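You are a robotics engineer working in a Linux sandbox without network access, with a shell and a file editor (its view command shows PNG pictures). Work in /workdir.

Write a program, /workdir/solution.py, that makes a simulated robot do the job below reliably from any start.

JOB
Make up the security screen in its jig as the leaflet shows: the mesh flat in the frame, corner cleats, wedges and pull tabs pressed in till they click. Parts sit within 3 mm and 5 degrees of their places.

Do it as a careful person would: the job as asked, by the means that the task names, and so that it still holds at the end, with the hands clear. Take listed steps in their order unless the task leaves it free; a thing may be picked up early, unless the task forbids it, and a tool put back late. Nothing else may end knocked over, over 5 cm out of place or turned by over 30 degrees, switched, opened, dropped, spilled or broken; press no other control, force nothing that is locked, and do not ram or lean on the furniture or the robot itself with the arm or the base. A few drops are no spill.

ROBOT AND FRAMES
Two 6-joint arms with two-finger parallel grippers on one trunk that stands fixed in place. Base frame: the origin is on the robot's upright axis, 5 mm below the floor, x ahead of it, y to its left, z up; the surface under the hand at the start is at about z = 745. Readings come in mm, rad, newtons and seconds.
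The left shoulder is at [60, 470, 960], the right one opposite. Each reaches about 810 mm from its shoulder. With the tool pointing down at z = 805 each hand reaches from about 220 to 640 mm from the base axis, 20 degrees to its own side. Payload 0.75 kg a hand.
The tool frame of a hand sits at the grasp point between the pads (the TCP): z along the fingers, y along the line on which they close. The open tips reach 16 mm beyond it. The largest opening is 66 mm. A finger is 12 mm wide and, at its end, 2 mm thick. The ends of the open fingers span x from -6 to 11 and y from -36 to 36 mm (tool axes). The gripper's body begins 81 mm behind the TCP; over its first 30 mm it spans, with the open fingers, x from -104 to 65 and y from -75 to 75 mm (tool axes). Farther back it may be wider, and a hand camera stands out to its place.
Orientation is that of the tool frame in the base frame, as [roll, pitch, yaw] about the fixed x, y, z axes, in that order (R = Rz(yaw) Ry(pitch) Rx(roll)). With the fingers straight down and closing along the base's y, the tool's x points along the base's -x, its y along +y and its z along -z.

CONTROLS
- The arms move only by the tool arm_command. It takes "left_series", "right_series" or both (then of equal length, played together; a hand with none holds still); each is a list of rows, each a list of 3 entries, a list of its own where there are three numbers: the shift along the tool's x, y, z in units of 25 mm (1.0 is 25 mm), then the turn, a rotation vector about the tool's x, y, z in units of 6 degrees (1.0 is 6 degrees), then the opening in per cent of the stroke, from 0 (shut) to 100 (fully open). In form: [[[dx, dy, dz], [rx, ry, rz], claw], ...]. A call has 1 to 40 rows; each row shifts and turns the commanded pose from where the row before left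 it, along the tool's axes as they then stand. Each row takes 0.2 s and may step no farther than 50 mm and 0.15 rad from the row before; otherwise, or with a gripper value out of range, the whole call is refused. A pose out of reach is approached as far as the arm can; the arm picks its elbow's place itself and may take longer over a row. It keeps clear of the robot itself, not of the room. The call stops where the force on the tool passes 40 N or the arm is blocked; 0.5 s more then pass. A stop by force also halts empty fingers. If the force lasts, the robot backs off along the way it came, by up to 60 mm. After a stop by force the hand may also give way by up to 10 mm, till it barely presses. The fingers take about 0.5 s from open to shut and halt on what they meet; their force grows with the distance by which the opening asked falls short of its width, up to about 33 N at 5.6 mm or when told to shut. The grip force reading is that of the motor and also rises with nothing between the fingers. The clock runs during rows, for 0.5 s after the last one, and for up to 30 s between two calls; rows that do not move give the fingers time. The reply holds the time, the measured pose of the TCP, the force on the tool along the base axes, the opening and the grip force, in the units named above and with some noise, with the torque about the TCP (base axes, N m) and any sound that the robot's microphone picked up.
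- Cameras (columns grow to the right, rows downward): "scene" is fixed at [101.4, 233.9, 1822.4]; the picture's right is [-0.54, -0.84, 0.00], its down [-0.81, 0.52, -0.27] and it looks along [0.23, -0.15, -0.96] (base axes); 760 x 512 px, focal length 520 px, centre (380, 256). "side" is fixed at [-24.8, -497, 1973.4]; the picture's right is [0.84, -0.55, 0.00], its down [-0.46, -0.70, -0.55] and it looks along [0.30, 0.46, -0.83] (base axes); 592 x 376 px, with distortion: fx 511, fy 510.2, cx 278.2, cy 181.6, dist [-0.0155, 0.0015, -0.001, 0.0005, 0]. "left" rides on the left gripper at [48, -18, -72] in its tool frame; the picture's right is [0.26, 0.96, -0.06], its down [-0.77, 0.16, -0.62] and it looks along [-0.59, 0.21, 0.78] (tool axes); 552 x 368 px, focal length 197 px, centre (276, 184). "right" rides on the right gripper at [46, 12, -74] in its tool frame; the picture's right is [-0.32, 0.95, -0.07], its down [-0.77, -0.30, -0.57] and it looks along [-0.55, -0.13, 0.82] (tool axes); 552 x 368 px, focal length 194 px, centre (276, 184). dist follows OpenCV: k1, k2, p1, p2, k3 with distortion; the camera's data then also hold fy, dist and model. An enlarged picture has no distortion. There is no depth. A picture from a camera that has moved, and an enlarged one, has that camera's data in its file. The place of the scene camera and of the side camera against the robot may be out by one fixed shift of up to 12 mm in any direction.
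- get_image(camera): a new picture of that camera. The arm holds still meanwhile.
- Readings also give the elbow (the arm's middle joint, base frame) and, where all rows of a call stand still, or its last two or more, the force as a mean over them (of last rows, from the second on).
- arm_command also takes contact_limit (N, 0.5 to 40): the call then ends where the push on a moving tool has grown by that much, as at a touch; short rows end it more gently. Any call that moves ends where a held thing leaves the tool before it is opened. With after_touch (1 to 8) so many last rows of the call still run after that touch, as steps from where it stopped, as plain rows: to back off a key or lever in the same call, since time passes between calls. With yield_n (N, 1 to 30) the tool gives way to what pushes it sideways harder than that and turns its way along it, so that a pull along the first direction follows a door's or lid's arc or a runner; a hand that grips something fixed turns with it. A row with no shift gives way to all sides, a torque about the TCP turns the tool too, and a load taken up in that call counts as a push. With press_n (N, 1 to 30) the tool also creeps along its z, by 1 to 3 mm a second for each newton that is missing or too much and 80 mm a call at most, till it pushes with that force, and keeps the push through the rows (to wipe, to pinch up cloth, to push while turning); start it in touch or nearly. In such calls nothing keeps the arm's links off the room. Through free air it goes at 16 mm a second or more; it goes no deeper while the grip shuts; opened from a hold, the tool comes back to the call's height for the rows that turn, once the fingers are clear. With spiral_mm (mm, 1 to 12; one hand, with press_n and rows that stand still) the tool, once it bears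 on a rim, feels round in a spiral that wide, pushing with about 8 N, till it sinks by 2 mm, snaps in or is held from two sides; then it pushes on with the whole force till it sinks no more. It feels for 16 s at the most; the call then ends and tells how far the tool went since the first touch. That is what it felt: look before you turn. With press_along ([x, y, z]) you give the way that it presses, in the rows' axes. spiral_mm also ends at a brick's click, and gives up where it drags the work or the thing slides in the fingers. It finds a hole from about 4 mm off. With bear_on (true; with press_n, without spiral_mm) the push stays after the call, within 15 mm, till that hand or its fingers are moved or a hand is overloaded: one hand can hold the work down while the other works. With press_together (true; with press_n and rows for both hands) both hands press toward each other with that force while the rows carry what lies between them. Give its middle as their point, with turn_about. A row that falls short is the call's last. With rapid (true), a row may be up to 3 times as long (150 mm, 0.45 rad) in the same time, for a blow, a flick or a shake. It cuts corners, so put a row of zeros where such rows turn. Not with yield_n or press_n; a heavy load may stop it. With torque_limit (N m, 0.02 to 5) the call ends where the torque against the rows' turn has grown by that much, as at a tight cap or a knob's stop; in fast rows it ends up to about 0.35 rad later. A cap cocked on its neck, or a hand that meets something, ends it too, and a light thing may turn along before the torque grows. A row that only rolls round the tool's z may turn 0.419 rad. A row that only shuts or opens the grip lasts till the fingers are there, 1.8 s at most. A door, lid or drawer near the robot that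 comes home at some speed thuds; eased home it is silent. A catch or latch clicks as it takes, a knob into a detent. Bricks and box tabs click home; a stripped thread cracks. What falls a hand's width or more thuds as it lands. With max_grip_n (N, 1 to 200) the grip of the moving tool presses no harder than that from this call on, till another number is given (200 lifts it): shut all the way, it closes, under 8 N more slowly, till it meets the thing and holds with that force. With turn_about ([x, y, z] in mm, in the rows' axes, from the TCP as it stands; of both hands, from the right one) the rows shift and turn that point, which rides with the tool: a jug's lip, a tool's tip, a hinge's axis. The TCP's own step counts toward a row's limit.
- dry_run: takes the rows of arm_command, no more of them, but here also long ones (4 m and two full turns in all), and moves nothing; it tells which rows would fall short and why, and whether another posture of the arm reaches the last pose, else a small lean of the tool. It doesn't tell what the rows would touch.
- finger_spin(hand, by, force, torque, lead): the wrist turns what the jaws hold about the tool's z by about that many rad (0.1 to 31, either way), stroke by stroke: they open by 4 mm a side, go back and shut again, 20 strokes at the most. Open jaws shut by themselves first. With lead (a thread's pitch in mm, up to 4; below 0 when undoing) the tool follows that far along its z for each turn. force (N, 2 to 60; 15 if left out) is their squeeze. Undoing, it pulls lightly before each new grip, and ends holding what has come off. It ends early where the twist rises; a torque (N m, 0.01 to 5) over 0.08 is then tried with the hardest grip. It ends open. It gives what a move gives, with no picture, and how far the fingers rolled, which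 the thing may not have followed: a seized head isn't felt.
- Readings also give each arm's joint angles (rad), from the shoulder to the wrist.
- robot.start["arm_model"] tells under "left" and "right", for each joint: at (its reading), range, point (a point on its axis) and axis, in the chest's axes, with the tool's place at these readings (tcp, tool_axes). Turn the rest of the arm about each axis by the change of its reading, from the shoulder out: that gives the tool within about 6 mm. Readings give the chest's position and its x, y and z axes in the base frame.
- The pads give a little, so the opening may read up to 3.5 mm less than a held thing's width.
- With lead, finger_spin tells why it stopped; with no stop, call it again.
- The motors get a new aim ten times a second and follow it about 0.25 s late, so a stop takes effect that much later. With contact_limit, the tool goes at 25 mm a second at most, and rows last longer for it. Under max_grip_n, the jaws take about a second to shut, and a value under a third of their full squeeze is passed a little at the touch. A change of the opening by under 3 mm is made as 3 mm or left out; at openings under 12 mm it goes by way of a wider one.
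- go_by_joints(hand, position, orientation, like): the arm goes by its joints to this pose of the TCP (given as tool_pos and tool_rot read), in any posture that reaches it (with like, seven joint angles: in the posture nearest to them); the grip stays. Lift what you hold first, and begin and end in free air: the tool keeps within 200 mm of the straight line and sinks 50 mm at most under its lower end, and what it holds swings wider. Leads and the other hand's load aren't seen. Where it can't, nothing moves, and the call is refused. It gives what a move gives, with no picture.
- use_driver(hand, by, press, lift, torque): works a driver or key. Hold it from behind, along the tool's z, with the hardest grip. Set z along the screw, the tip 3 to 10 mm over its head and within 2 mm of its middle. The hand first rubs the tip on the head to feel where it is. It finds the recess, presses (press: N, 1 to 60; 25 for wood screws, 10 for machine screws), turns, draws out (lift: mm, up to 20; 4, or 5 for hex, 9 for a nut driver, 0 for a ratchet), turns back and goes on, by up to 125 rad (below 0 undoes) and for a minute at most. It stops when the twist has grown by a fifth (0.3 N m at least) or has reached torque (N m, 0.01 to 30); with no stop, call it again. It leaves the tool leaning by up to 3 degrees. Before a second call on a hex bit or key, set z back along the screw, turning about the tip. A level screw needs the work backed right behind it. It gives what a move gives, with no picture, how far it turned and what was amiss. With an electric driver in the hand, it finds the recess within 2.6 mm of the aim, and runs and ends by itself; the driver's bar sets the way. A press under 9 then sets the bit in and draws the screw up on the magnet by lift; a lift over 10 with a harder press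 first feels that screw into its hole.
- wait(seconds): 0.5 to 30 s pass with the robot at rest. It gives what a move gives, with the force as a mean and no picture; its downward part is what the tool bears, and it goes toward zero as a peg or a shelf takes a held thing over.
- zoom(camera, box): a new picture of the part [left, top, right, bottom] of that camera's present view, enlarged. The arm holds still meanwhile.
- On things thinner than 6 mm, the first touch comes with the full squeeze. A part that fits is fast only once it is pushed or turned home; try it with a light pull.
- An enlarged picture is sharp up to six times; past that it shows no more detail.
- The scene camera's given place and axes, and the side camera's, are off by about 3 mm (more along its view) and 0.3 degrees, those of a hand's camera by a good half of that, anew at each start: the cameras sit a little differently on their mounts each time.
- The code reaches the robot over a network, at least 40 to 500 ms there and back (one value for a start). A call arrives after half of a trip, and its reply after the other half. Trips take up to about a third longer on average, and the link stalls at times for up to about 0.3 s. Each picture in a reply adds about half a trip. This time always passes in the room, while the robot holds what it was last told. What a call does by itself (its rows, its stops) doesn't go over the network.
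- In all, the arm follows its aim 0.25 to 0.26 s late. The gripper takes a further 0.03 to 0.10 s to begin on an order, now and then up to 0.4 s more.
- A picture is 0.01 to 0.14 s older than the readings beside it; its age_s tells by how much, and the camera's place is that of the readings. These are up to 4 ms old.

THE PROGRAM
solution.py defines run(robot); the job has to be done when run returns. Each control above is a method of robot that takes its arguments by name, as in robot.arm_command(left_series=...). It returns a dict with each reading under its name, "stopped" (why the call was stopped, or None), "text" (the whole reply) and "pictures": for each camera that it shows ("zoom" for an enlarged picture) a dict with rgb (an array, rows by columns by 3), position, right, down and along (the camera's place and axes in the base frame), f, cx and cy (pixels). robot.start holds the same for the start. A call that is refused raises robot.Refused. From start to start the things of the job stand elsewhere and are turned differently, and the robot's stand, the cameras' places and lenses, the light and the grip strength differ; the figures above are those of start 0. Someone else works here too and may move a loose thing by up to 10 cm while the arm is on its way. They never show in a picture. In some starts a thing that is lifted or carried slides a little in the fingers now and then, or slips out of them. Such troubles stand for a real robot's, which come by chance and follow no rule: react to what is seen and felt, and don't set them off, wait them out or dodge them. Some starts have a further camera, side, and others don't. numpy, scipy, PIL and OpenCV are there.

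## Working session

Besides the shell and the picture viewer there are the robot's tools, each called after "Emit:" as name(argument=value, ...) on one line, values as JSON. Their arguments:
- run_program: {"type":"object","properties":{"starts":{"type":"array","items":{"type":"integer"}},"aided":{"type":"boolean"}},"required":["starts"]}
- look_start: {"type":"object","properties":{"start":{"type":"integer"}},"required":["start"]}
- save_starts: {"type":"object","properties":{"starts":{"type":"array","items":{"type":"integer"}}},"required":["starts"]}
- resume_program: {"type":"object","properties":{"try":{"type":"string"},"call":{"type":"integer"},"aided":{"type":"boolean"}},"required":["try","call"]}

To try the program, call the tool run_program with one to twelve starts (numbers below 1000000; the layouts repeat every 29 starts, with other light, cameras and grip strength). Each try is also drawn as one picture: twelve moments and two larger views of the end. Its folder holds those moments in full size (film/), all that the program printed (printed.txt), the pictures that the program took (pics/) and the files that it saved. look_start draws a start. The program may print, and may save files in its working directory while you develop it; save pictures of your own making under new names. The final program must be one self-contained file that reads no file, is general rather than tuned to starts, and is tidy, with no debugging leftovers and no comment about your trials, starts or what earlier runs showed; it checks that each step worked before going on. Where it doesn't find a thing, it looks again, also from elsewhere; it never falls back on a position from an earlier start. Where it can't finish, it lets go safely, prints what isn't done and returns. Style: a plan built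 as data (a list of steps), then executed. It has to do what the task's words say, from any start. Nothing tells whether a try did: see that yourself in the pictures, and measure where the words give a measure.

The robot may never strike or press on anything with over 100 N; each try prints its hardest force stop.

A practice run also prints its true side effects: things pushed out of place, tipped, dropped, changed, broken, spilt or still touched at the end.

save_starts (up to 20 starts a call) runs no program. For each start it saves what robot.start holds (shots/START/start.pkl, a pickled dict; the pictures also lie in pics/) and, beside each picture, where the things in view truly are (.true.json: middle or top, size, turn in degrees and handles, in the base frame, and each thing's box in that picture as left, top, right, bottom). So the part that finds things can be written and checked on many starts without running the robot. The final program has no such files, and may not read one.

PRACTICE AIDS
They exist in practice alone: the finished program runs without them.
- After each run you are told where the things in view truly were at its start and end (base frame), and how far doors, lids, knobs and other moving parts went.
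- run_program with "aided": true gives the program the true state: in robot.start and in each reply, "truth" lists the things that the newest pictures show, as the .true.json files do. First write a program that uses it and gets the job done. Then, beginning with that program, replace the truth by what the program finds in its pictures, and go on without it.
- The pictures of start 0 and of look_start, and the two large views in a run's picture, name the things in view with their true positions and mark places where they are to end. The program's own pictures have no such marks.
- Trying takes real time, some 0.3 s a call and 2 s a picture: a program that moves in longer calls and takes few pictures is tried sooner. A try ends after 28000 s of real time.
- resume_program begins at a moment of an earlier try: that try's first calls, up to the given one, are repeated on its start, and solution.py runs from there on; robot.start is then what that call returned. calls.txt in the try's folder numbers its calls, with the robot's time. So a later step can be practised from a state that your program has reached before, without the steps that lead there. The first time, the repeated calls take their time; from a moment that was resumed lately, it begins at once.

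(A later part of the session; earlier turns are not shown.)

View /tmp/m1.png

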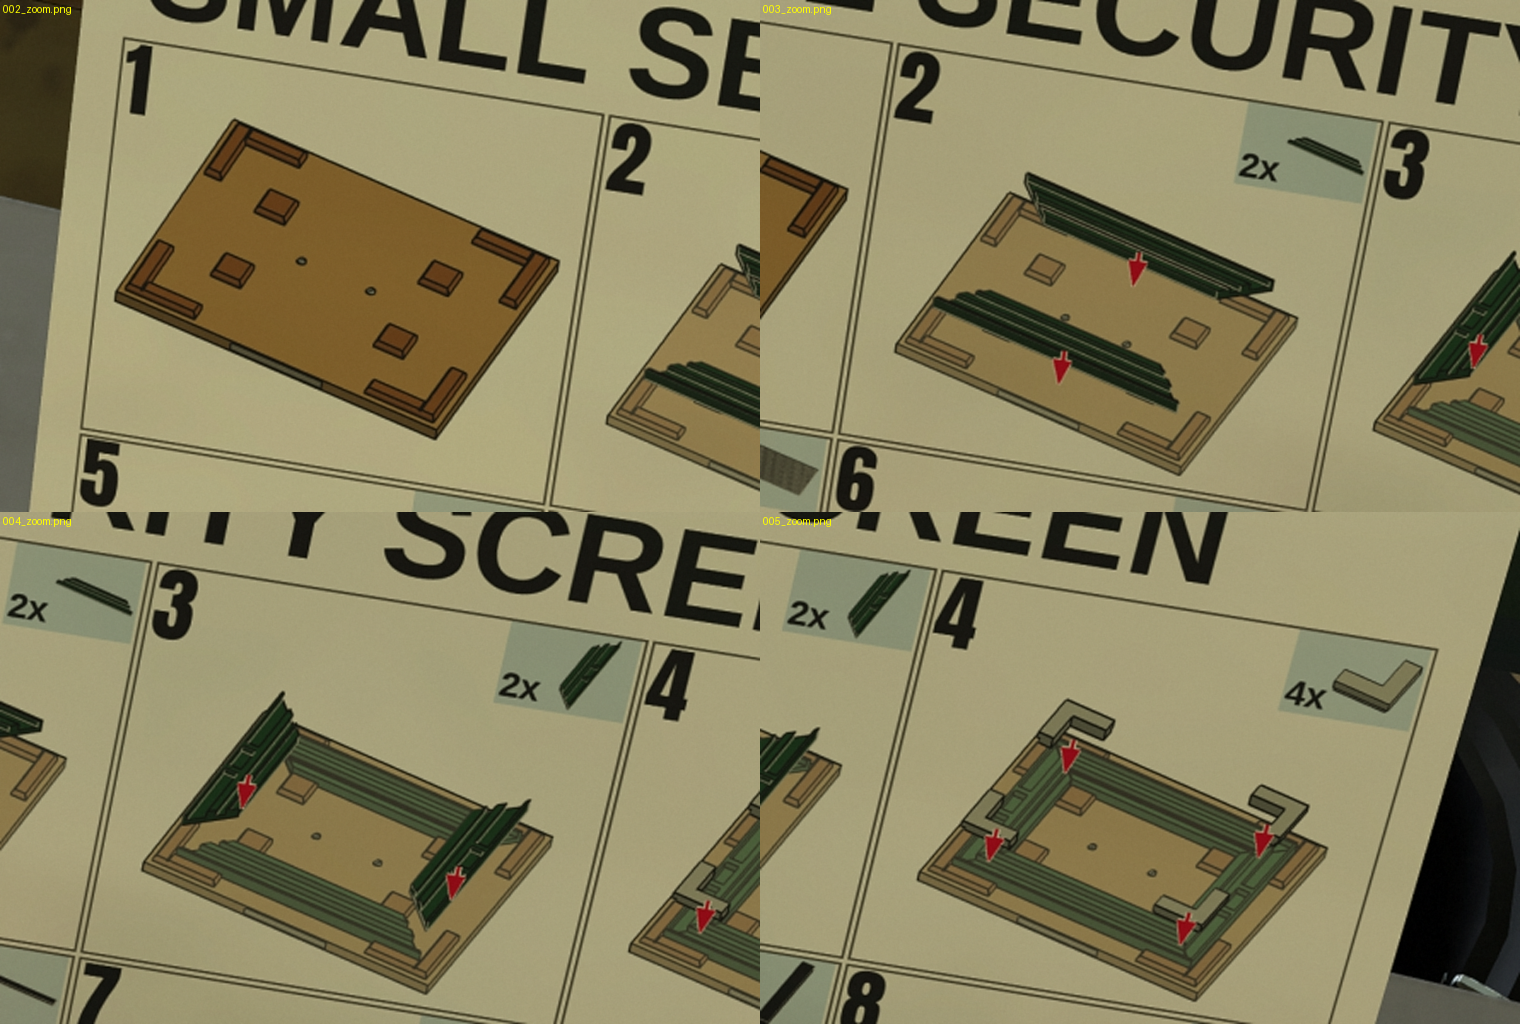

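View /tmp/m2.png

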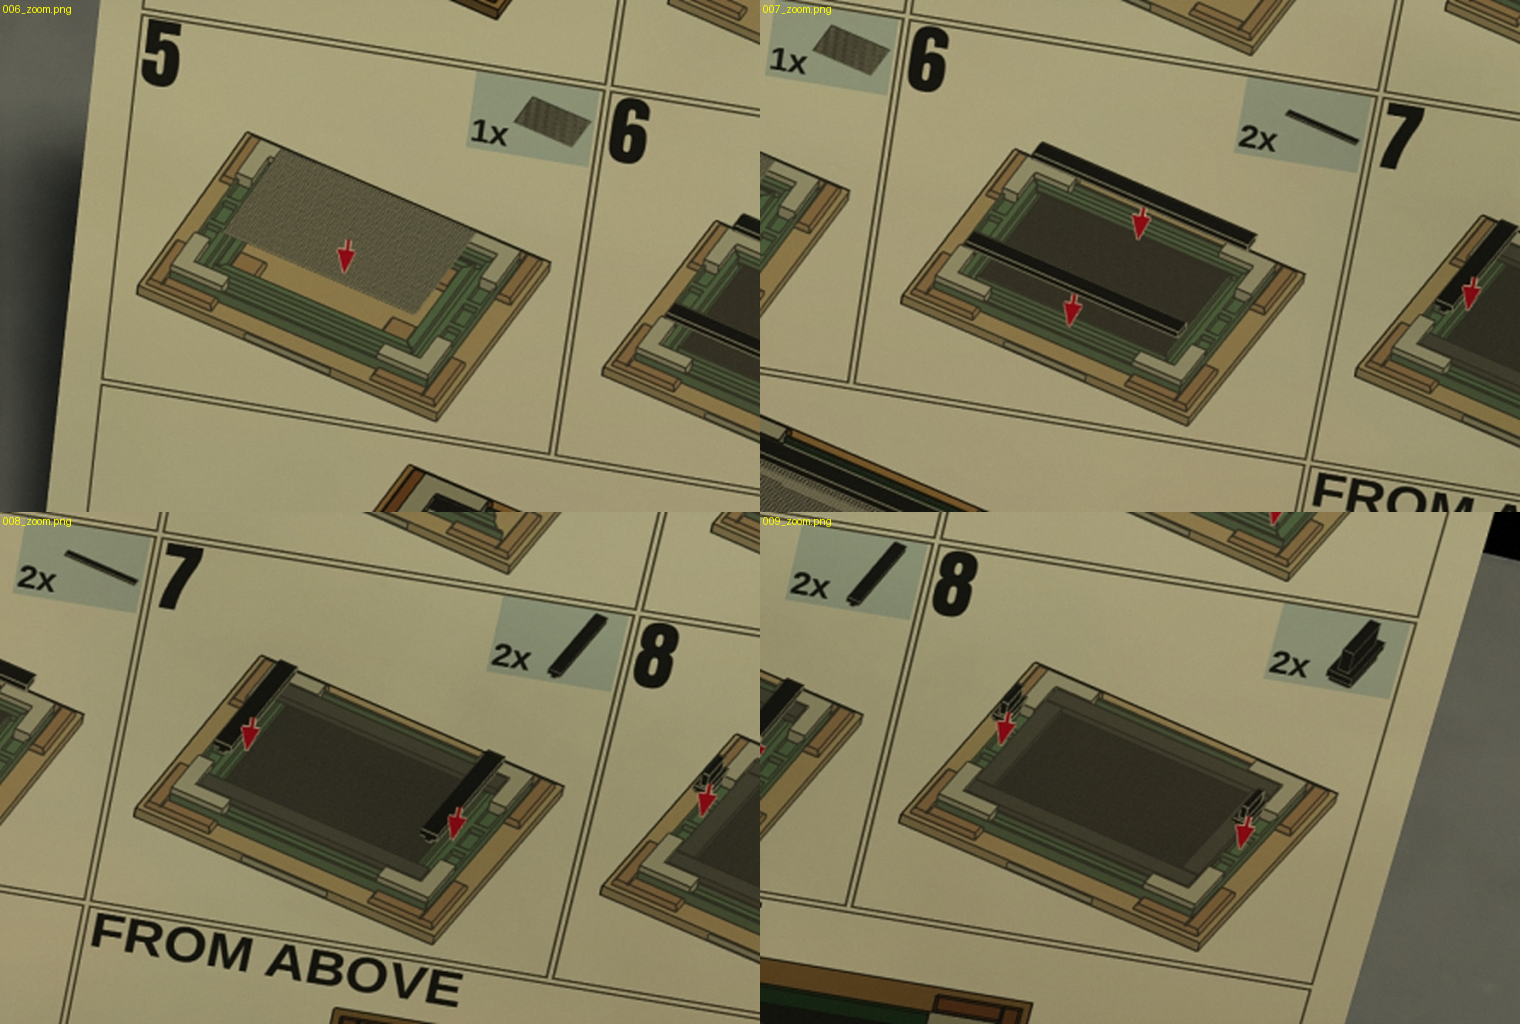

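View /tmp/m3.png

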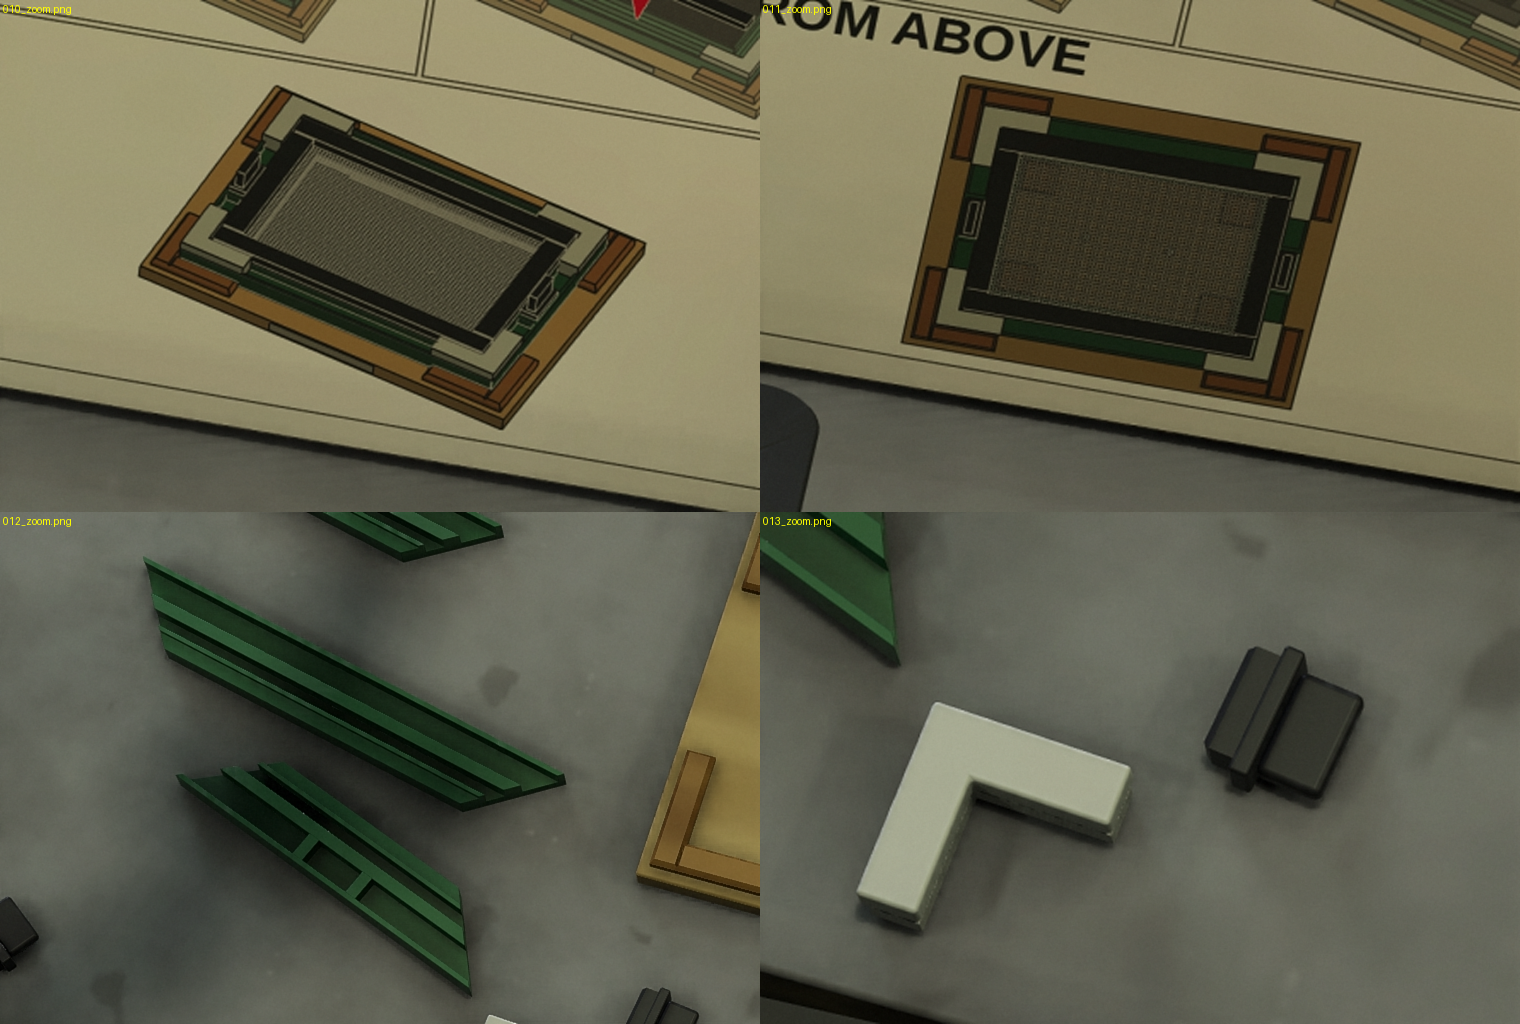

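View /tmp/m4.png

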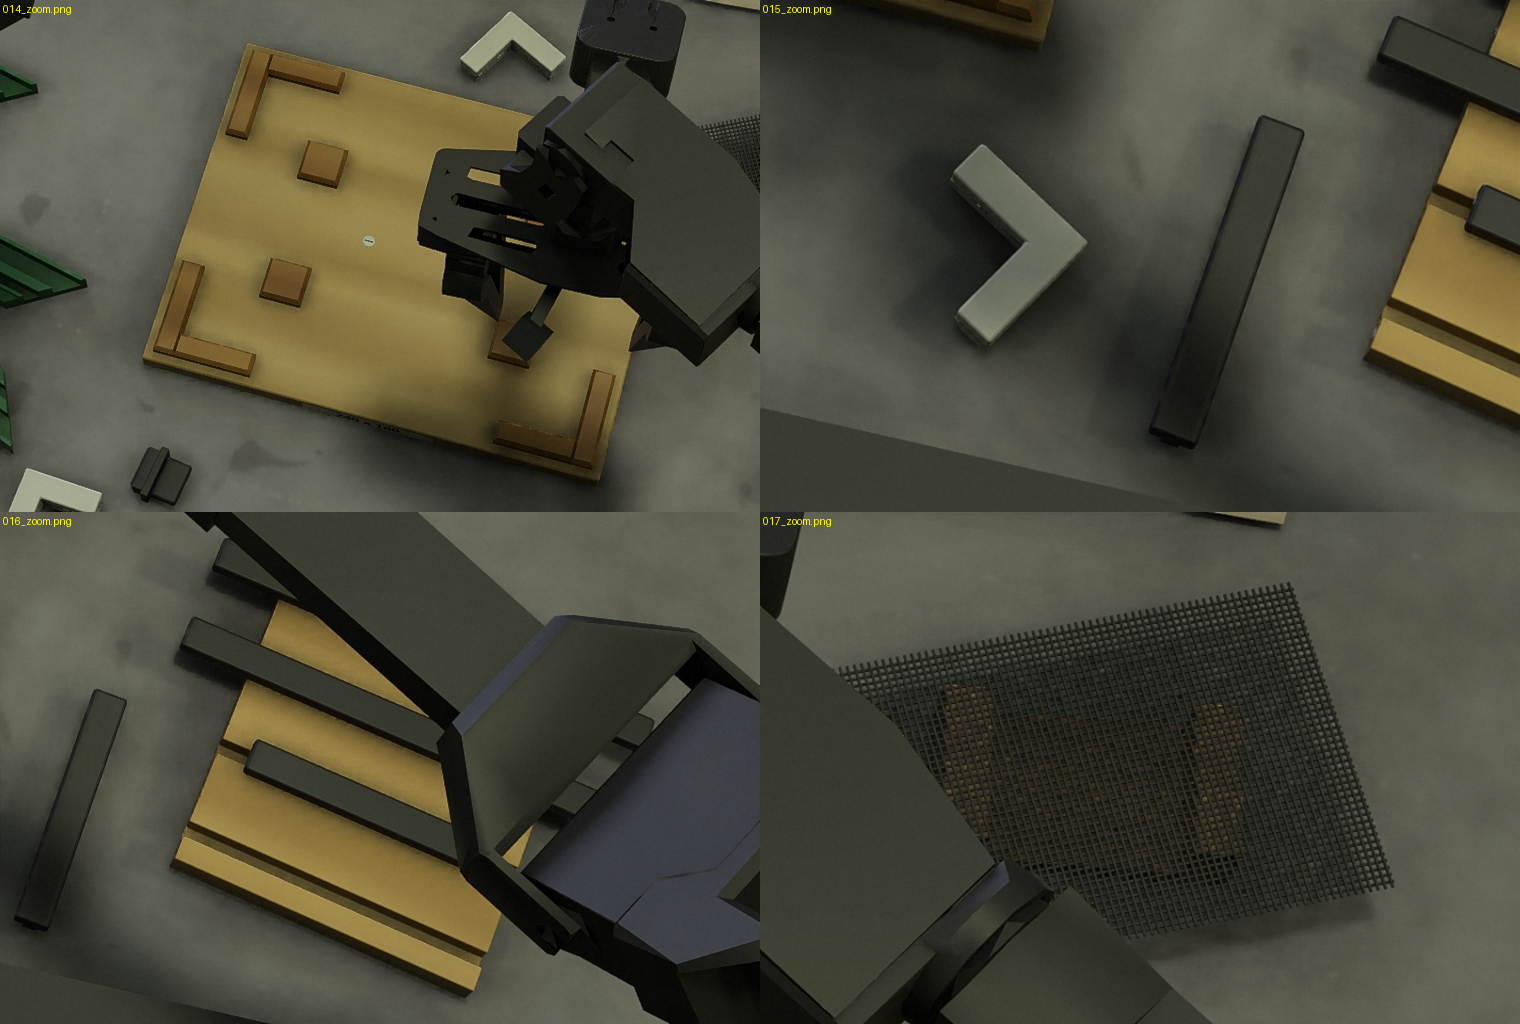

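```bash
cd /workdir; cat > /tmp/a.py <<'E'
import pickle,json,glob
import numpy as np
for i in range(15):
    s=pickle.load(open(f'shots/{i}/start.pkl','rb'))
    T={}
    for f in glob.glob(f'shots/{i}/pics/*.true.json'):
        for t in json.load(open(f))['things']:
            T[(t['name'],tuple(t.get('centre',t.get('top',[]))))]=t
    print('==',i,[(c,p['position'].round().tolist(),round(p['f'])) for c,p in s['pictures'].items() if c in('scene','side')], [round(s['pictures'][c]['f']) for c in ('left','right')])
    from collections import defaultdict
    D=defaultdict(list)
    for (n,c),t in sorted(T.items()): D[n].append(t)
    for n,ts in D.items():
        print('  ',n.replace('frame ','').replace('mesh ',''),[int(x) for x in ts[0]['size']],' '.join('(%d,%d,%d y%d%s)'%(*t['centre'],t['yaw'],' T%d'%t['tilt'] if t['tilt'] else '') for t in ts))
E
python3 /tmp/a.py
```

```text
== 0 [('scene', [101.0, 234.0, 1822.0], 520), ('side', [-25.0, -497.0, 1973.0], 511)] [197, 194]
   corner cleat [48, 48, 16] (224,391,753 y1) (252,77,753 y25) (287,169,753 y87) (291,573,753 y123)
   long bar [240, 36, 14] (510,473,752 y-66) (675,393,752 y54)
   long wedge [207, 16, 15] (356,-231,761 y-85) (398,-228,761 y-85)
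   pull tab [32, 13, 29] (292,-8,752 y-11 T90) (294,-72,752 y-77 T90)
   short bar [179, 36, 14] (299,354,752 y-75) (364,419,752 y-74)
   short wedge [114, 16, 15] (314,-235,761 y95) (473,-66,752 y3)
   steel sheet [180, 120, 2] (523,-199,772 y-80)
   wedge board [140, 156, 16] (335,-233,753 y-85)
== 1 [('scene', [292.0, 45.0, 1831.0], 484), ('side', [177.0, -716.0, 1366.0], 461)] [207, 191]
   corner cleat [45, 45, 15] (323,258,748 y-85) (325,177,748 y-179) (348,444,748 y139) (380,41,748 y116)
   long bar [227, 34, 13] (493,303,748 y-98) (668,284,748 y-92)
   long wedge [196, 15, 14] (428,-281,757 y-75) (466,-270,757 y-75)
   pull tab [30, 13, 27] (313,42,747 y-80 T90) (377,108,747 y97 T90)
   short bar [170, 34, 13] (376,269,748 y-73) (563,285,748 y74)
   short wedge [108, 15, 14] (353,-105,748 y37) (390,-291,757 y105)
   steel sheet [170, 113, 2] (599,-198,770 y-120)
   wedge board [133, 148, 15] (409,-286,748 y-75)
== 2 [('scene', [59.0, -271.0, 2177.0], 703), ('side', [705.0, -595.0, 1571.0], 353)] [191, 183]
   corner cleat [49, 49, 16] (251,171,740 y22) (254,313,740 y-76) (306,124,740 y-150) (326,53,740 y41)
   long bar [246, 37, 14] (471,357,739 y94) (558,411,739 y94)
   long wedge [212, 16, 15] (413,-282,749 y-72) (454,-268,749 y-72)
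   pull tab [33, 14, 29] (301,-131,739 y56 T90) (392,-116,739 y-54 T90)
   short bar [184, 37, 14] (315,331,739 y-75) (372,389,739 y-70)
   short wedge [117, 16, 15] (331,-309,749 y108) (372,-296,749 y108)
   steel sheet [184, 123, 2] (626,-219,758 y119)
   wedge board [144, 160, 16] (392,-289,740 y-72)
== 3 [('scene', [-133.0, -9.0, 2134.0], 703), ('side', [923.0, 246.0, 1668.0], 437)] [210, 202]
   corner cleat [46, 46, 15] (240,224,757 y84) (261,-64,757 y-32) (315,549,757 y-100) (579,29,757 y59)
   long bar [229, 34, 13] (398,357,756 y74) (632,351,756 y-99)
   long wedge [198, 15, 14] (333,-272,765 y-102) (373,-280,765 y-102)
   rest [99, 55, 25] (537,-177,762 y-82)
   pull tab [31, 13, 27] (255,469,756 y52 T90) (279,170,756 y-10 T90)
   short bar [172, 34, 13] (325,328,756 y-113) (506,390,756 y74)
   short wedge [109, 15, 14] (267,-140,756 y171) (294,-263,765 y78)
   steel sheet [172, 114, 2] (532,-178,775 y-65)
== 4 [('scene', [113.0, 8.0, 1813.0], 613), ('side', [920.0, 259.0, 1680.0], 428)] [200, 182]
   corner cleat [47, 47, 15] (304,44,745 y77) (334,-138,745 y22) (362,144,745 y30) (376,26,745 y-98)
   long bar [235, 35, 14] (470,408,744 y97) (583,329,744 y-83)
   long wedge [203, 16, 15] (410,-295,753 y-97) (448,-315,753 y-98)
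   pull tab [31, 13, 28] (308,203,744 y-114 T90) (339,466,744 y124 T90)
   short bar [176, 35, 14] (390,325,744 y-112) (675,153,744 y-81)
   short wedge [111, 16, 15] (328,-285,753 y83) (464,-153,744 y-174)
   steel sheet [176, 117, 2] (614,-211,764 y-116)
   wedge board [137, 153, 16] (389,-293,745 y-97)
== 5 [('scene', [730.0, 130.0, 1902.0], 561), ('side', [203.0, 754.0, 2048.0], 450)] [187, 186]
   corner cleat [47, 47, 15] (331,-192,746 y88) (343,-47,746 y-60) (388,247,746 y-97) (428,47,746 y-55)
   long bar [235, 35, 14] (448,195,746 y-101) (505,220,746 y79)
   long wedge [203, 16, 15] (367,-442,755 y-103) (407,-451,755 y-103)
   pull tab [31, 13, 28] (359,115,745 y73 T90) (379,413,745 y39 T90)
   short bar [176, 35, 14] (573,142,746 y93) (634,198,746 y-77)
   short wedge [112, 16, 15] (298,-298,746 y-127) (408,-305,746 y176)
   steel sheet [176, 117, 2] (586,-474,766 y70)
== 6 [('scene', [173.0, -178.0, 2163.0], 687), ('side', [-145.0, -739.0, 2278.0], 523)] [206, 191]
   corner cleat [52, 52, 17] (268,486,750 y-76) (281,303,750 y-167) (284,388,750 y-62) (290,179,750 y30)
   long bar [259, 39, 15] (358,385,749 y85) (717,412,749 y21)
   long wedge [224, 17, 16] (437,-245,759 y-87) (482,-243,759 y-87)
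   pull tab [35, 15, 31] (311,85,748 y40 T90) (327,0,748 y-53 T90)
   short bar [194, 39, 15] (440,340,749 y99) (495,377,749 y102)
   short wedge [123, 17, 16] (346,-249,759 y93) (392,-247,759 y93)
   steel sheet [194, 129, 2] (601,-210,770 y113)
   wedge board [152, 169, 17] (414,-246,750 y-87)
== 7 [('scene', [108.0, 77.0, 1834.0], 703), ('side', [835.0, -513.0, 1674.0], 363)] [200, 207]
   corner cleat [51, 51, 17] (377,198,749 y-108) (377,320,749 y94) (386,77,749 y167) (457,420,749 y173)
   long bar [257, 39, 15] (609,249,748 y-91) (736,373,748 y-104)
   long wedge [222, 17, 16] (452,-348,758 y-93) (497,-350,758 y-93)
   pull tab [34, 14, 31] (360,-74,747 y84 T90) (502,171,747 y-153 T90)
   short bar [192, 39, 15] (469,275,748 y-94) (539,334,748 y-85)
   short wedge [122, 17, 16] (311,-357,748 y86) (353,-191,748 y64)
   steel sheet [193, 128, 2] (599,-322,769 y-89)
   wedge board [150, 167, 17] (429,-347,749 y-93)
== 8 [('scene', [-2.0, 217.0, 2222.0], 703), ('side', [319.0, -826.0, 1405.0], 442)] [214, 209]
   corner cleat [50, 50, 17] (337,164,744 y16) (337,365,744 y-119) (338,268,744 y-63) (345,523,744 y-177)
   long bar [253, 38, 15] (570,437,743 y-93) (700,468,743 y-61)
   long wedge [219, 17, 16] (481,-282,753 y-88) (525,-280,753 y-88)
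   pull tab [34, 14, 30] (322,-120,743 y-106 T90) (375,-154,743 y-162 T90)
   short bar [190, 38, 15] (398,334,743 y-84) (505,291,743 y86)
   short wedge [120, 17, 16] (334,-238,744 y102) (380,-40,744 y-42 T90)
   steel sheet [190, 126, 2] (670,-276,763 y71)
   wedge board [148, 165, 17] (458,-283,744 y-88)
== 9 [('scene', [189.0, -123.0, 1806.0], 527), ('side', [905.0, 605.0, 1584.0], 396)] [200, 222]
   corner cleat [52, 52, 17] (268,503,744 y-48) (301,310,744 y-58) (311,15,744 y93) (389,299,744 y-87)
   long bar [259, 39, 15] (465,392,743 y105) (628,418,743 y-92)
   long wedge [224, 17, 16] (450,-239,754 y-85) (657,-118,744 y85)
   pull tab [35, 15, 31] (312,190,743 y-111 T90) (353,87,743 y-150 T90)
   short bar [194, 39, 15] (371,507,743 y106) (550,469,743 y94)
   short wedge [123, 17, 16] (315,-251,754 y95) (360,-247,754 y95)
   steel sheet [194, 129, 2] (558,-196,761 y-78)
   wedge board [152, 169, 17] (382,-245,745 y-85)
== 10 [('scene', [535.0, -135.0, 1886.0], 591), ('side', [81.0, -786.0, 1974.0], 528)] [215, 213]
   corner cleat [47, 47, 15] (321,174,752 y162) (329,66,752 y-81) (352,-36,752 y-60) (595,-275,752 y-86)
   long bar [236, 35, 14] (403,147,751 y-94) (474,289,751 y-97)
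   long wedge [204, 16, 15] (431,-454,760 y-93) (473,-448,760 y-93)
   pull tab [32, 13, 28] (376,-169,750 y-151 T90) (393,315,750 y-90 T90)
   short bar [177, 35, 14] (528,226,751 y76) (609,137,751 y-98)
   short wedge [112, 16, 15] (441,-286,751 y-10) (723,-388,751 y63)
   steel sheet [177, 118, 2] (579,-419,772 y116)
   wedge board [138, 154, 16] (411,-445,752 y-93)
== 11 [('scene', [150.0, -56.0, 1794.0], 558), ('side', [104.0, 782.0, 1919.0], 544)] [206, 226]
   corner cleat [49, 49, 16] (320,298,743 y-75) (328,175,743 y169) (335,-135,743 y41) (373,-17,743 y-151)
   long bar [246, 37, 14] (406,342,742 y84) (642,349,742 y55)
   long wedge [213, 16, 15] (421,-258,752 y-87) (464,-252,752 y-87)
   pull tab [33, 14, 29] (317,388,742 y-54 T90) (325,107,742 y46 T90)
   short bar [184, 37, 14] (478,296,742 y-83) (549,399,742 y-87)
   short wedge [117, 16, 15] (284,-188,743 y-89) (379,-264,752 y-88)
   steel sheet [184, 123, 2] (583,-217,764 y78)
   wedge board [144, 160, 16] (400,-263,744 y-87)
== 12 [('scene', [227.0, -95.0, 1880.0], 540), ('side', [-350.0, 770.0, 2304.0], 507)] [229, 220]
   corner cleat [50, 50, 16] (297,316,743 y-110) (321,479,743 y169) (325,-54,743 y-18) (349,34,743 y-119)
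   long bar [250, 38, 15] (356,318,742 y89) (654,299,742 y-107)
   long wedge [216, 17, 16] (452,-293,752 y-66) (611,-143,742 y14 T49)
   pull tab [33, 14, 30] (312,125,742 y-35 T90) (328,-162,742 y115 T90)
   short bar [187, 38, 15] (425,299,742 y-98) (526,303,742 y-78)
   short wedge [119, 17, 16] (331,-346,752 y-66) (343,-263,752 y113)
   steel sheet [188, 125, 2] (596,-310,764 y107)
   wedge board [146, 163, 17] (392,-320,743 y-66)
== 13 [('scene', [58.0, -158.0, 1863.0], 577), ('side', [924.0, -188.0, 1740.0], 391)] [189, 205]
   corner cleat [49, 49, 16] (293,100,751 y171) (307,223,751 y109) (309,463,751 y97) (623,-142,751 y-43)
   long bar [247, 37, 14] (438,332,750 y-86) (511,313,750 y-89)
   long wedge [214, 17, 16] (418,-316,760 y-87) (461,-313,760 y-87)
   pull tab [33, 14, 30] (299,-178,750 y-80 T90) (324,-17,750 y-135 T90)
   short bar [185, 37, 14] (381,292,750 y-84) (617,254,750 y-69)
   short wedge [117, 17, 16] (293,-328,751 y-93) (354,-170,751 y-70)
   steel sheet [186, 123, 2] (601,-312,768 y-70)
   wedge board [145, 161, 17] (396,-317,751 y-87)
== 14 [('scene', [197.0, 95.0, 1896.0], 572), ('side', [-241.0, -531.0, 1570.0], 500)] [187, 206]
   corner cleat [50, 50, 16] (251,-243,742 y-113) (253,-141,742 y-107) (308,174,742 y178) (322,388,742 y19)
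   long bar [252, 38, 15] (524,201,742 y67) (629,203,742 y-116)
   long wedge [218, 17, 16] (320,-416,752 y-104) (463,-263,742 y-7)
   pull tab [34, 14, 30] (291,-34,741 y-109 T90) (311,116,741 y3 T90)
   short bar [189, 38, 15] (372,239,742 y-87) (462,268,742 y-108)
   short wedge [120, 17, 16] (279,-394,752 y76) (298,-210,742 y85)
   steel sheet [189, 126, 2] (508,-443,763 y91)
   wedge board [147, 164, 17] (301,-400,743 y-104)
```

View /tmp/sc1.png

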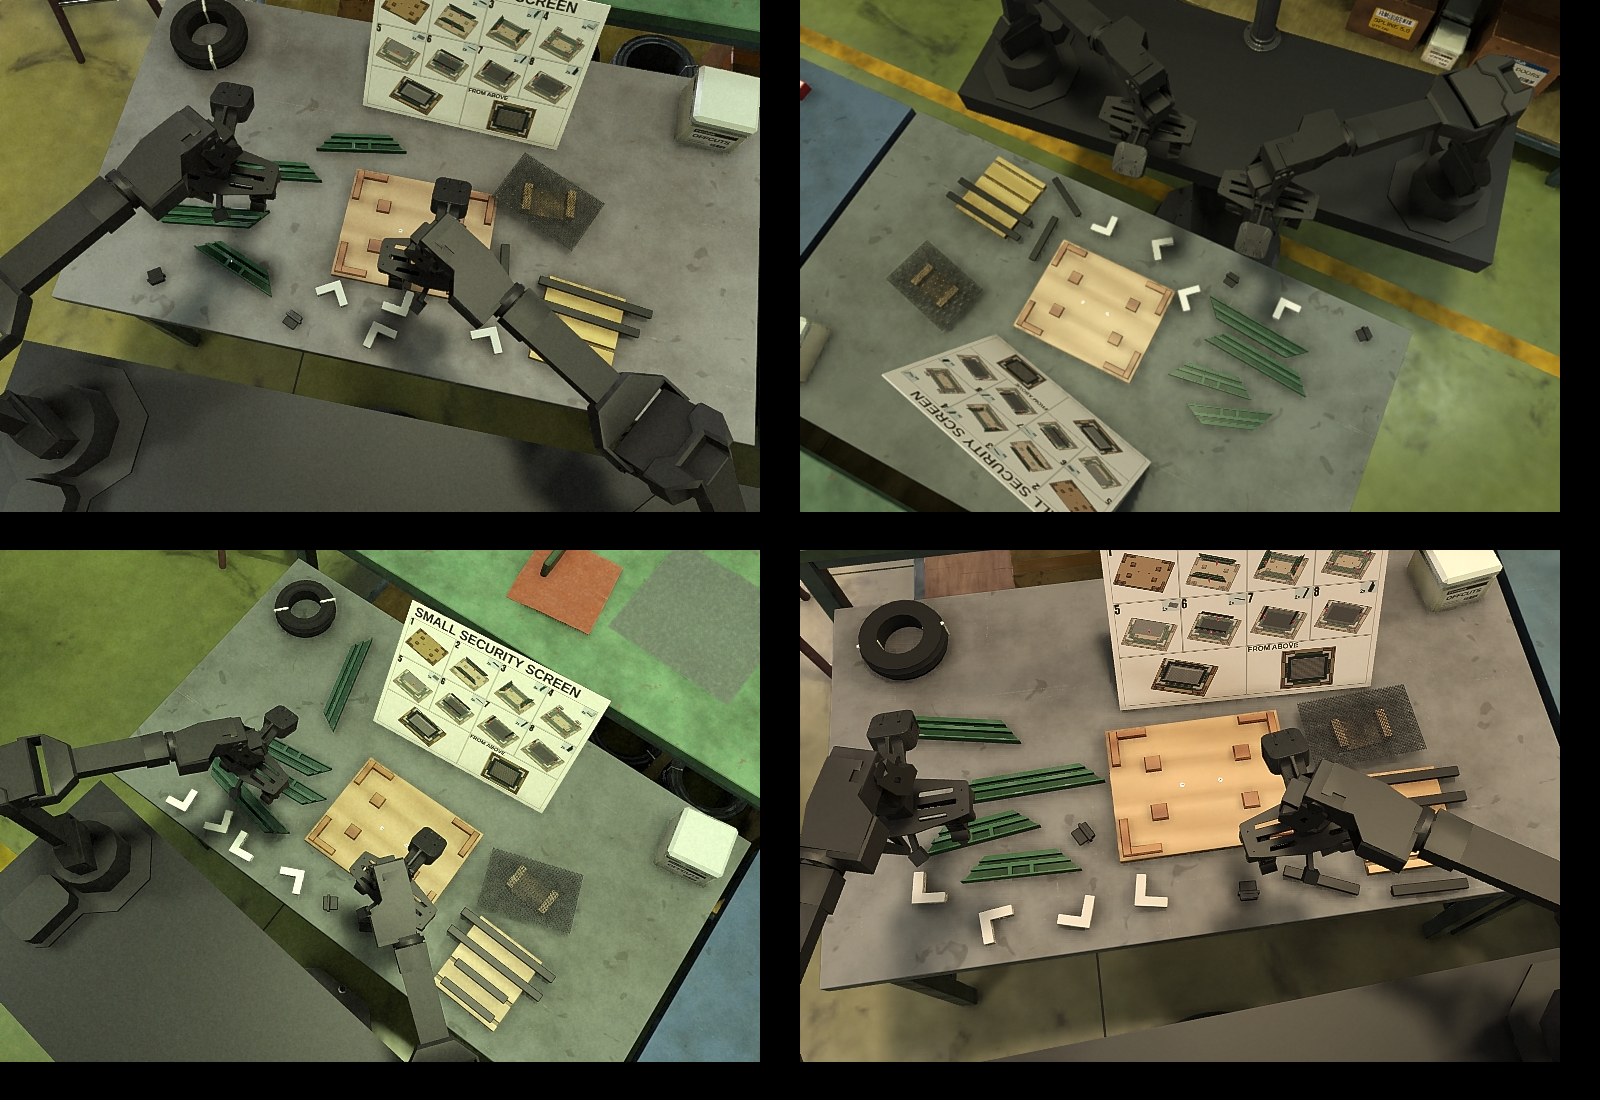

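View /tmp/sc2.png

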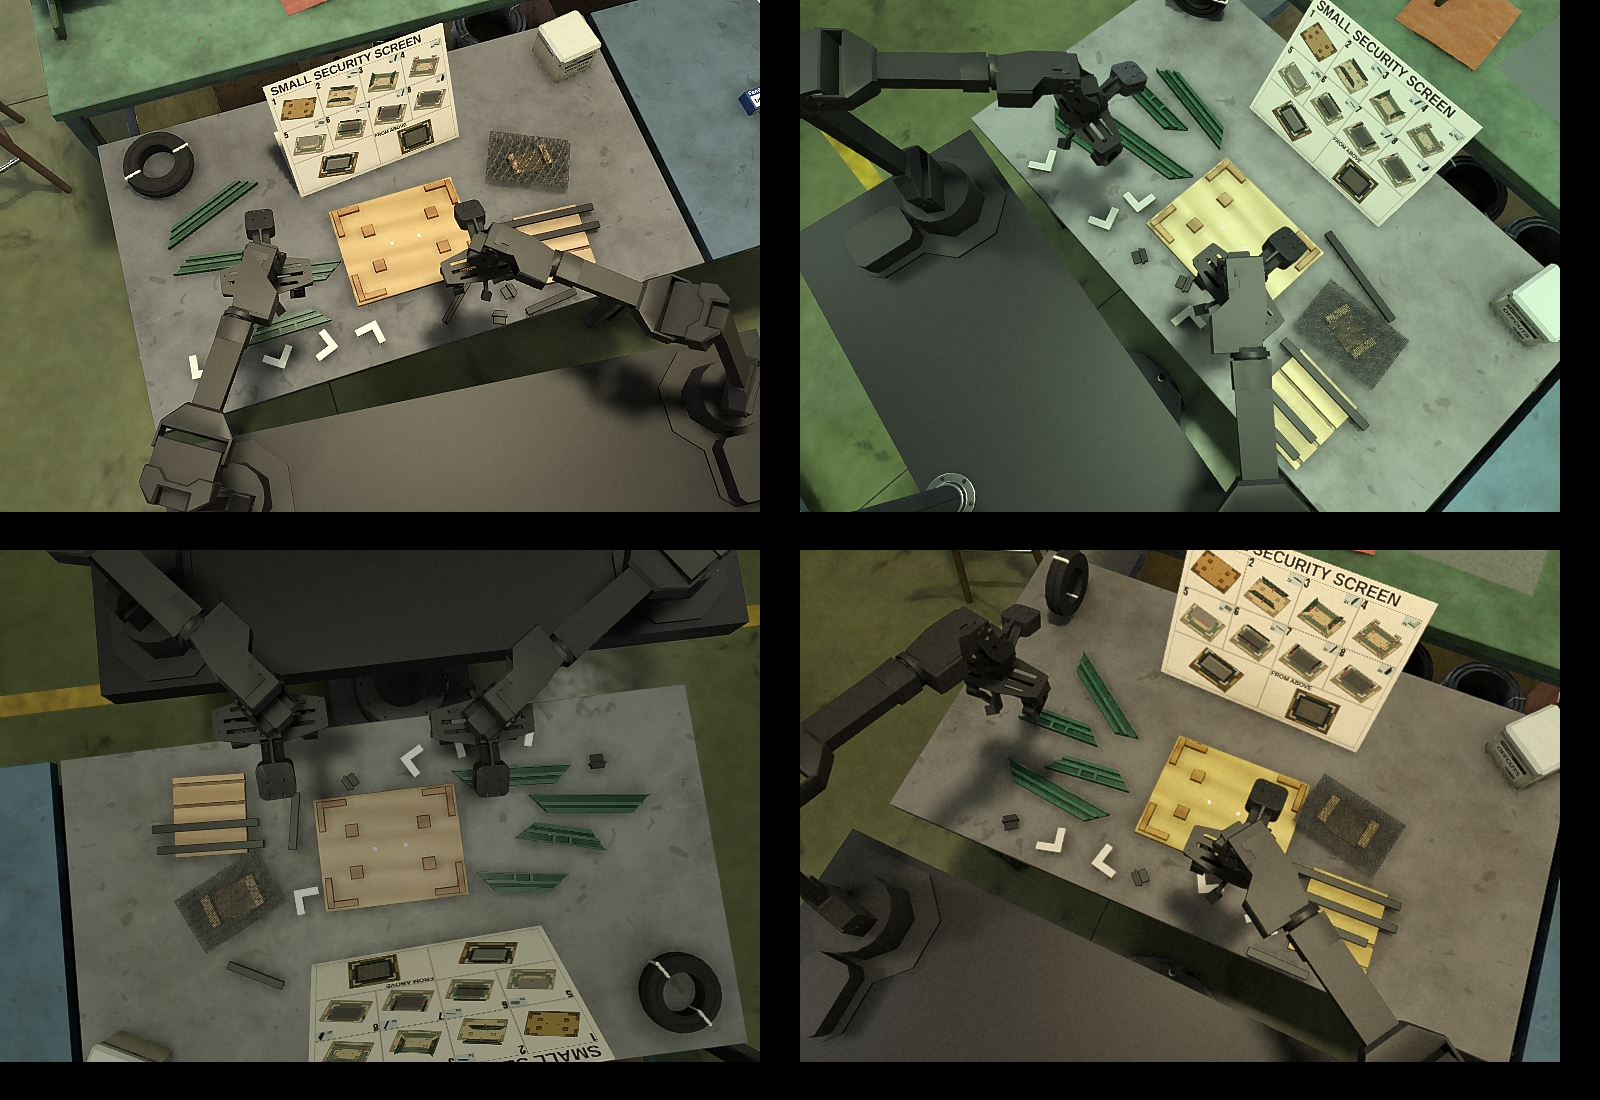

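```bash
cd /workdir; cat > tools/common.py <<'E'
import pickle,json,glob,os
import numpy as np, cv2
from PIL import Image
def loadpic(path):
    p=json.load(open(path.replace('.png','.json')))
    for k in ('position','right','down','along'): p[k]=np.array(p[k],float)
    p['rgb']=np.array(Image.open(path).convert('RGB'))
    return p
def truth(i):
    T={}
    for f in glob.glob(f'/workdir/shots/{i}/pics/*.true.json'):
        for t in json.load(open(f))['things']:
            T[(t['name'],tuple(t['centre']))]=t
    return [T[k] for k in sorted(T)]
def proj(p,X):
    d=np.asarray(X,float)-p['position']
    z=d@p['along']
    return np.stack([p['cx']+p['f']*(d@p['right'])/z,p['cy']+p['f']*(d@p['down'])/z],-1)
def topview(p,z,x0,x1,y0,y1,res):
    xs=np.arange(x1,x0,-res);ys=np.arange(y1,y0,-res)
    X,Y=np.meshgrid(xs,ys,indexing='ij')
    uv=proj(p,np.stack([X,Y,np.full_like(X,z,dtype=float)],-1)).astype(np.float32)-0.5
    return cv2.remap(p['rgb'],uv[...,0],uv[...,1],cv2.INTER_LINEAR)
E
cat > /tmp/a.py <<'E'
import sys; sys.path.insert(0,'tools')
from common import *
out=[]
for i in range(15):
    p=loadpic(f'shots/{i}/pics/000_scene.png')
    z=min(t['foot_top_z'][0] for t in truth(i))
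    im=topview(p,z+12,150,850,-650,650,2.5).copy()
    def px(x,y): return (int((650-y)/2.5),int((850-x)/2.5))
    for sy in(470,-470):
        cv2.circle(im,px(60,sy),240,(255,0,0),1)
        cv2.circle(im,px(60,sy),280,(0,255,255),1)
    cv2.putText(im,str(i),(5,20),0,0.7,(255,255,0),2)
    out.append(im)
Image.fromarray(np.vstack([np.hstack(out[k*3:k*3+3]) for k in range(5)])).save('/tmp/a.png')
E
python3 /tmp/a.py
```

```text
(no output)
```

View /tmp/a.png

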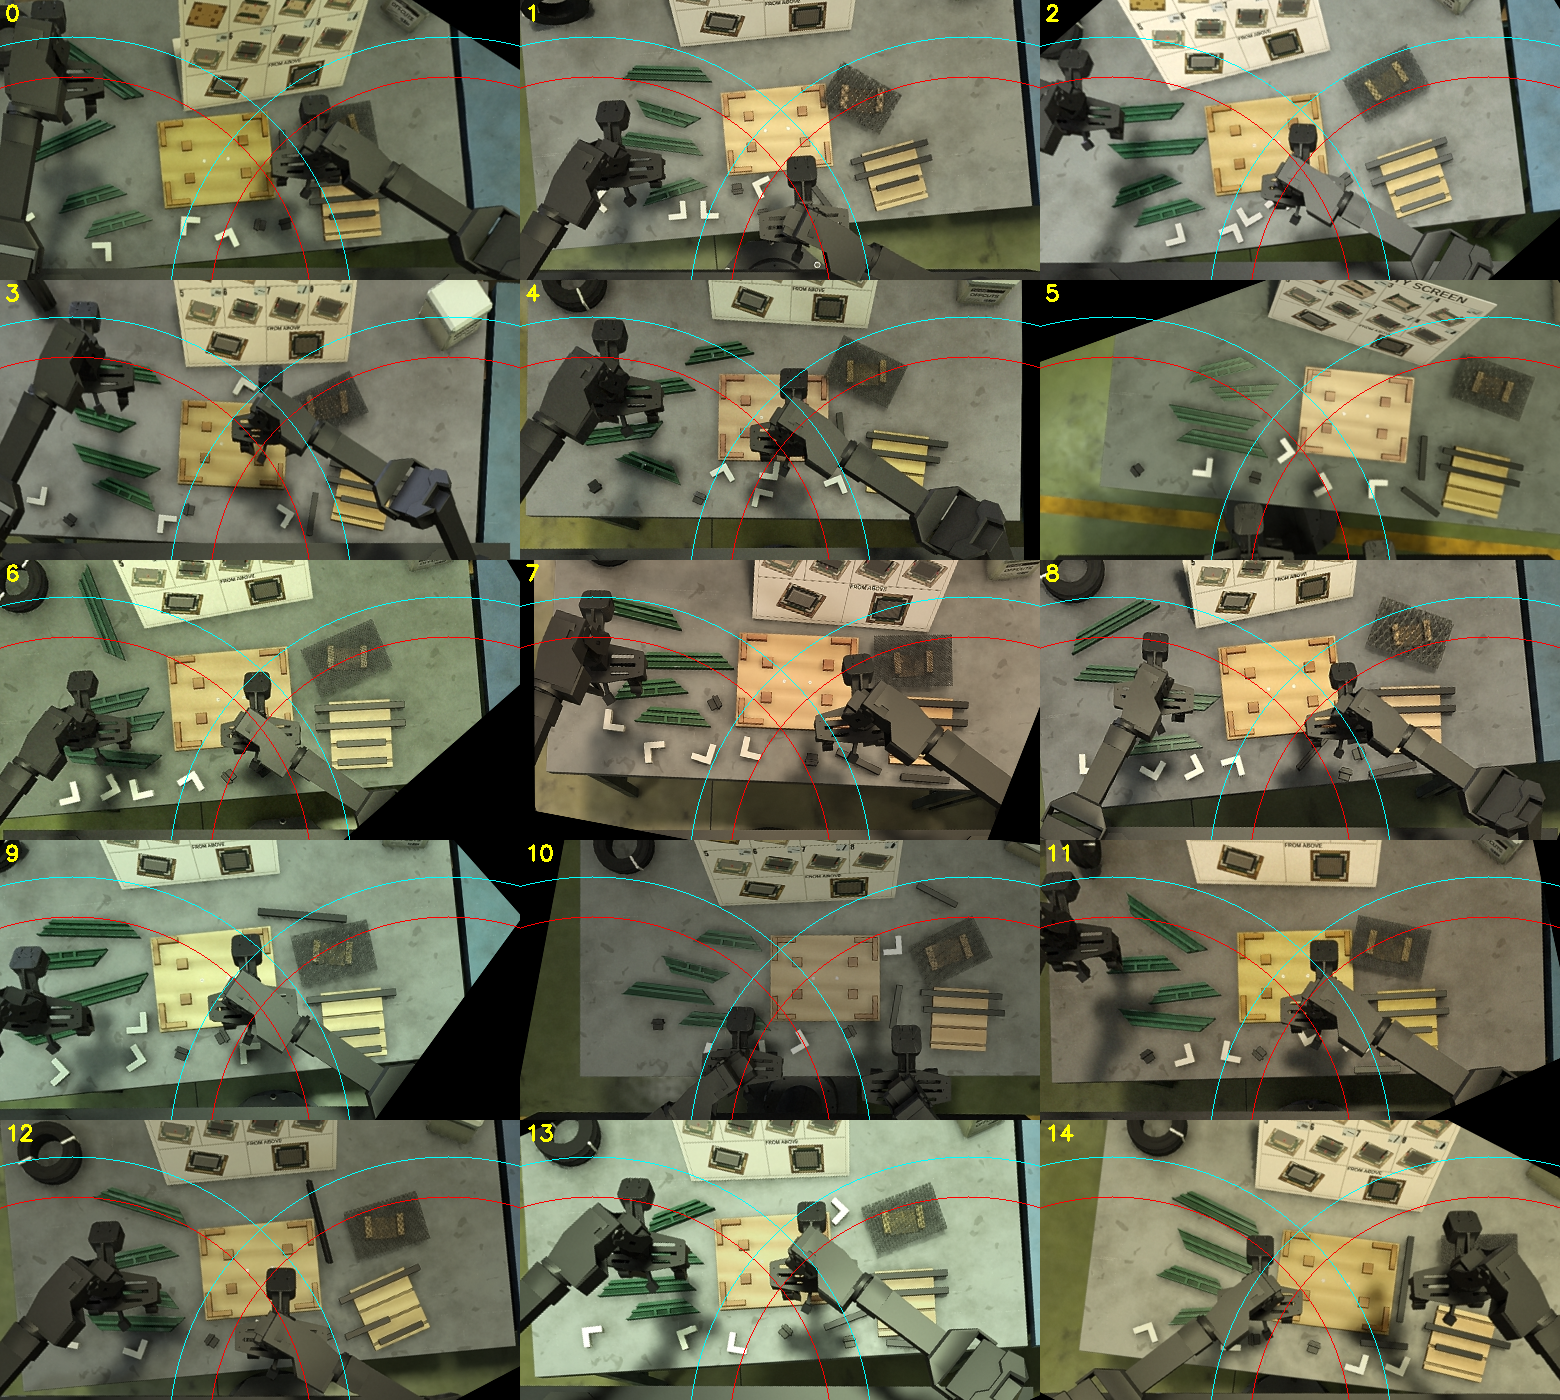

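```bash
cd /workdir; cat > solution.py <<'E'
import numpy as np, time, pickle
from scipy.spatial.transform import Rotation as Ro
LOG=[]
def run(robot):
    st=robot.start
    cmd={h:(np.array(st[h+'_tool_pos']),Ro.from_euler('xyz',st[h+'_tool_rot']).as_matrix()) for h in('left','right')}
    def move(h,p,R,claw=100,tail=0,step=30,**kw):
        p0,R0=cmd[h]; p=np.array(p,float)
        rv=Ro.from_matrix(R0.T@R).as_rotvec()
        n=int(max(1,np.ceil(np.linalg.norm(p-p0)/step),np.ceil(np.linalg.norm(rv)/0.14)))
        rows=[];Rc=R0
        for i in range(n):
            rows.append([list(Rc.T@(p-p0)/n/25),list(np.degrees(rv)/n/6),claw]); Rc=Rc@Ro.from_rotvec(rv/n).as_matrix()
        rows+=[[[0,0,0],[0,0,0],claw]]*tail
        t=time.time()
        r=robot.arm_command(**{h+'_series':rows},**kw)
        cmd[h]=(p,R)
        Rm=Ro.from_euler('xyz',r[h+'_tool_rot']).as_matrix()
        print(h,'cmd',p.round(1),'err',(r[h+'_tool_pos']-p).round(1),np.degrees(Ro.from_matrix(Rm@R.T).as_rotvec()).round(1),'F',r[h+'_force'],r['stopped'],list(r['pictures']),'%.1fs'%(time.time()-t))
        LOG.append(('move',h,p,R,{k:v for k,v in r.items() if k!='pictures'}))
        return r
    def pic(c,box=None):
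        t=time.time()
        r=robot.get_image(camera=c) if box is None else robot.zoom(camera=c,box=box)
        print('pic',c,[(k,v['rgb'].shape) for k,v in r['pictures'].items()],'%.1fs'%(time.time()-t))
        LOG.append(('pic',c,r))
        return r
    D=np.diag([-1.,1,-1])
    def rot(ax,d): return Ro.from_euler(ax,d,degrees=True).as_matrix()
    r=move('right',[300,-450,1000],D); print(r['text'])
    r=move('left',[400,350,900],D)
    r=move('left',[400,350,900],D)
    r=move('left',[400,350,900],D,tail=5)
    for ax in range(3):
        p=np.array([400,350,900.])
        for d in [1,1,1,1,1,1,-1,-1,-1,-1,-1,-1]:
            p[ax]+=d; move('left',p,D)
    r=pic('left'); print(r['text'])
    move('left',[400,350,810],D); pic('left')
    move('left',[430,120,850],D); pic('left');
    move('left',[430,120,810],D); pic('left');
    move('left',[430,120,850],rot('z',-60)@D); pic('left');
    move('left',[430,120,850],rot('z',-120)@D); pic('left');
    move('left',[430,120,850],rot('z',60)@D); pic('left');
    move('left',[430,120,850],rot('x',-30)@D); pic('left');
    move('left',[430,120,850],rot('y',-30)@D); pic('left');
    move('left',[300,600,1000],D); pic('scene'); pic('side')
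    r=pic('left',[176,80,376,213]); print(r['text'])
    print(robot.dry_run(left_series=[[[-30,0,0],[0,0,0],100]])['text'])
    pickle.dump(LOG,open('log.pkl','wb'))
E
```

```text
(no output)
```

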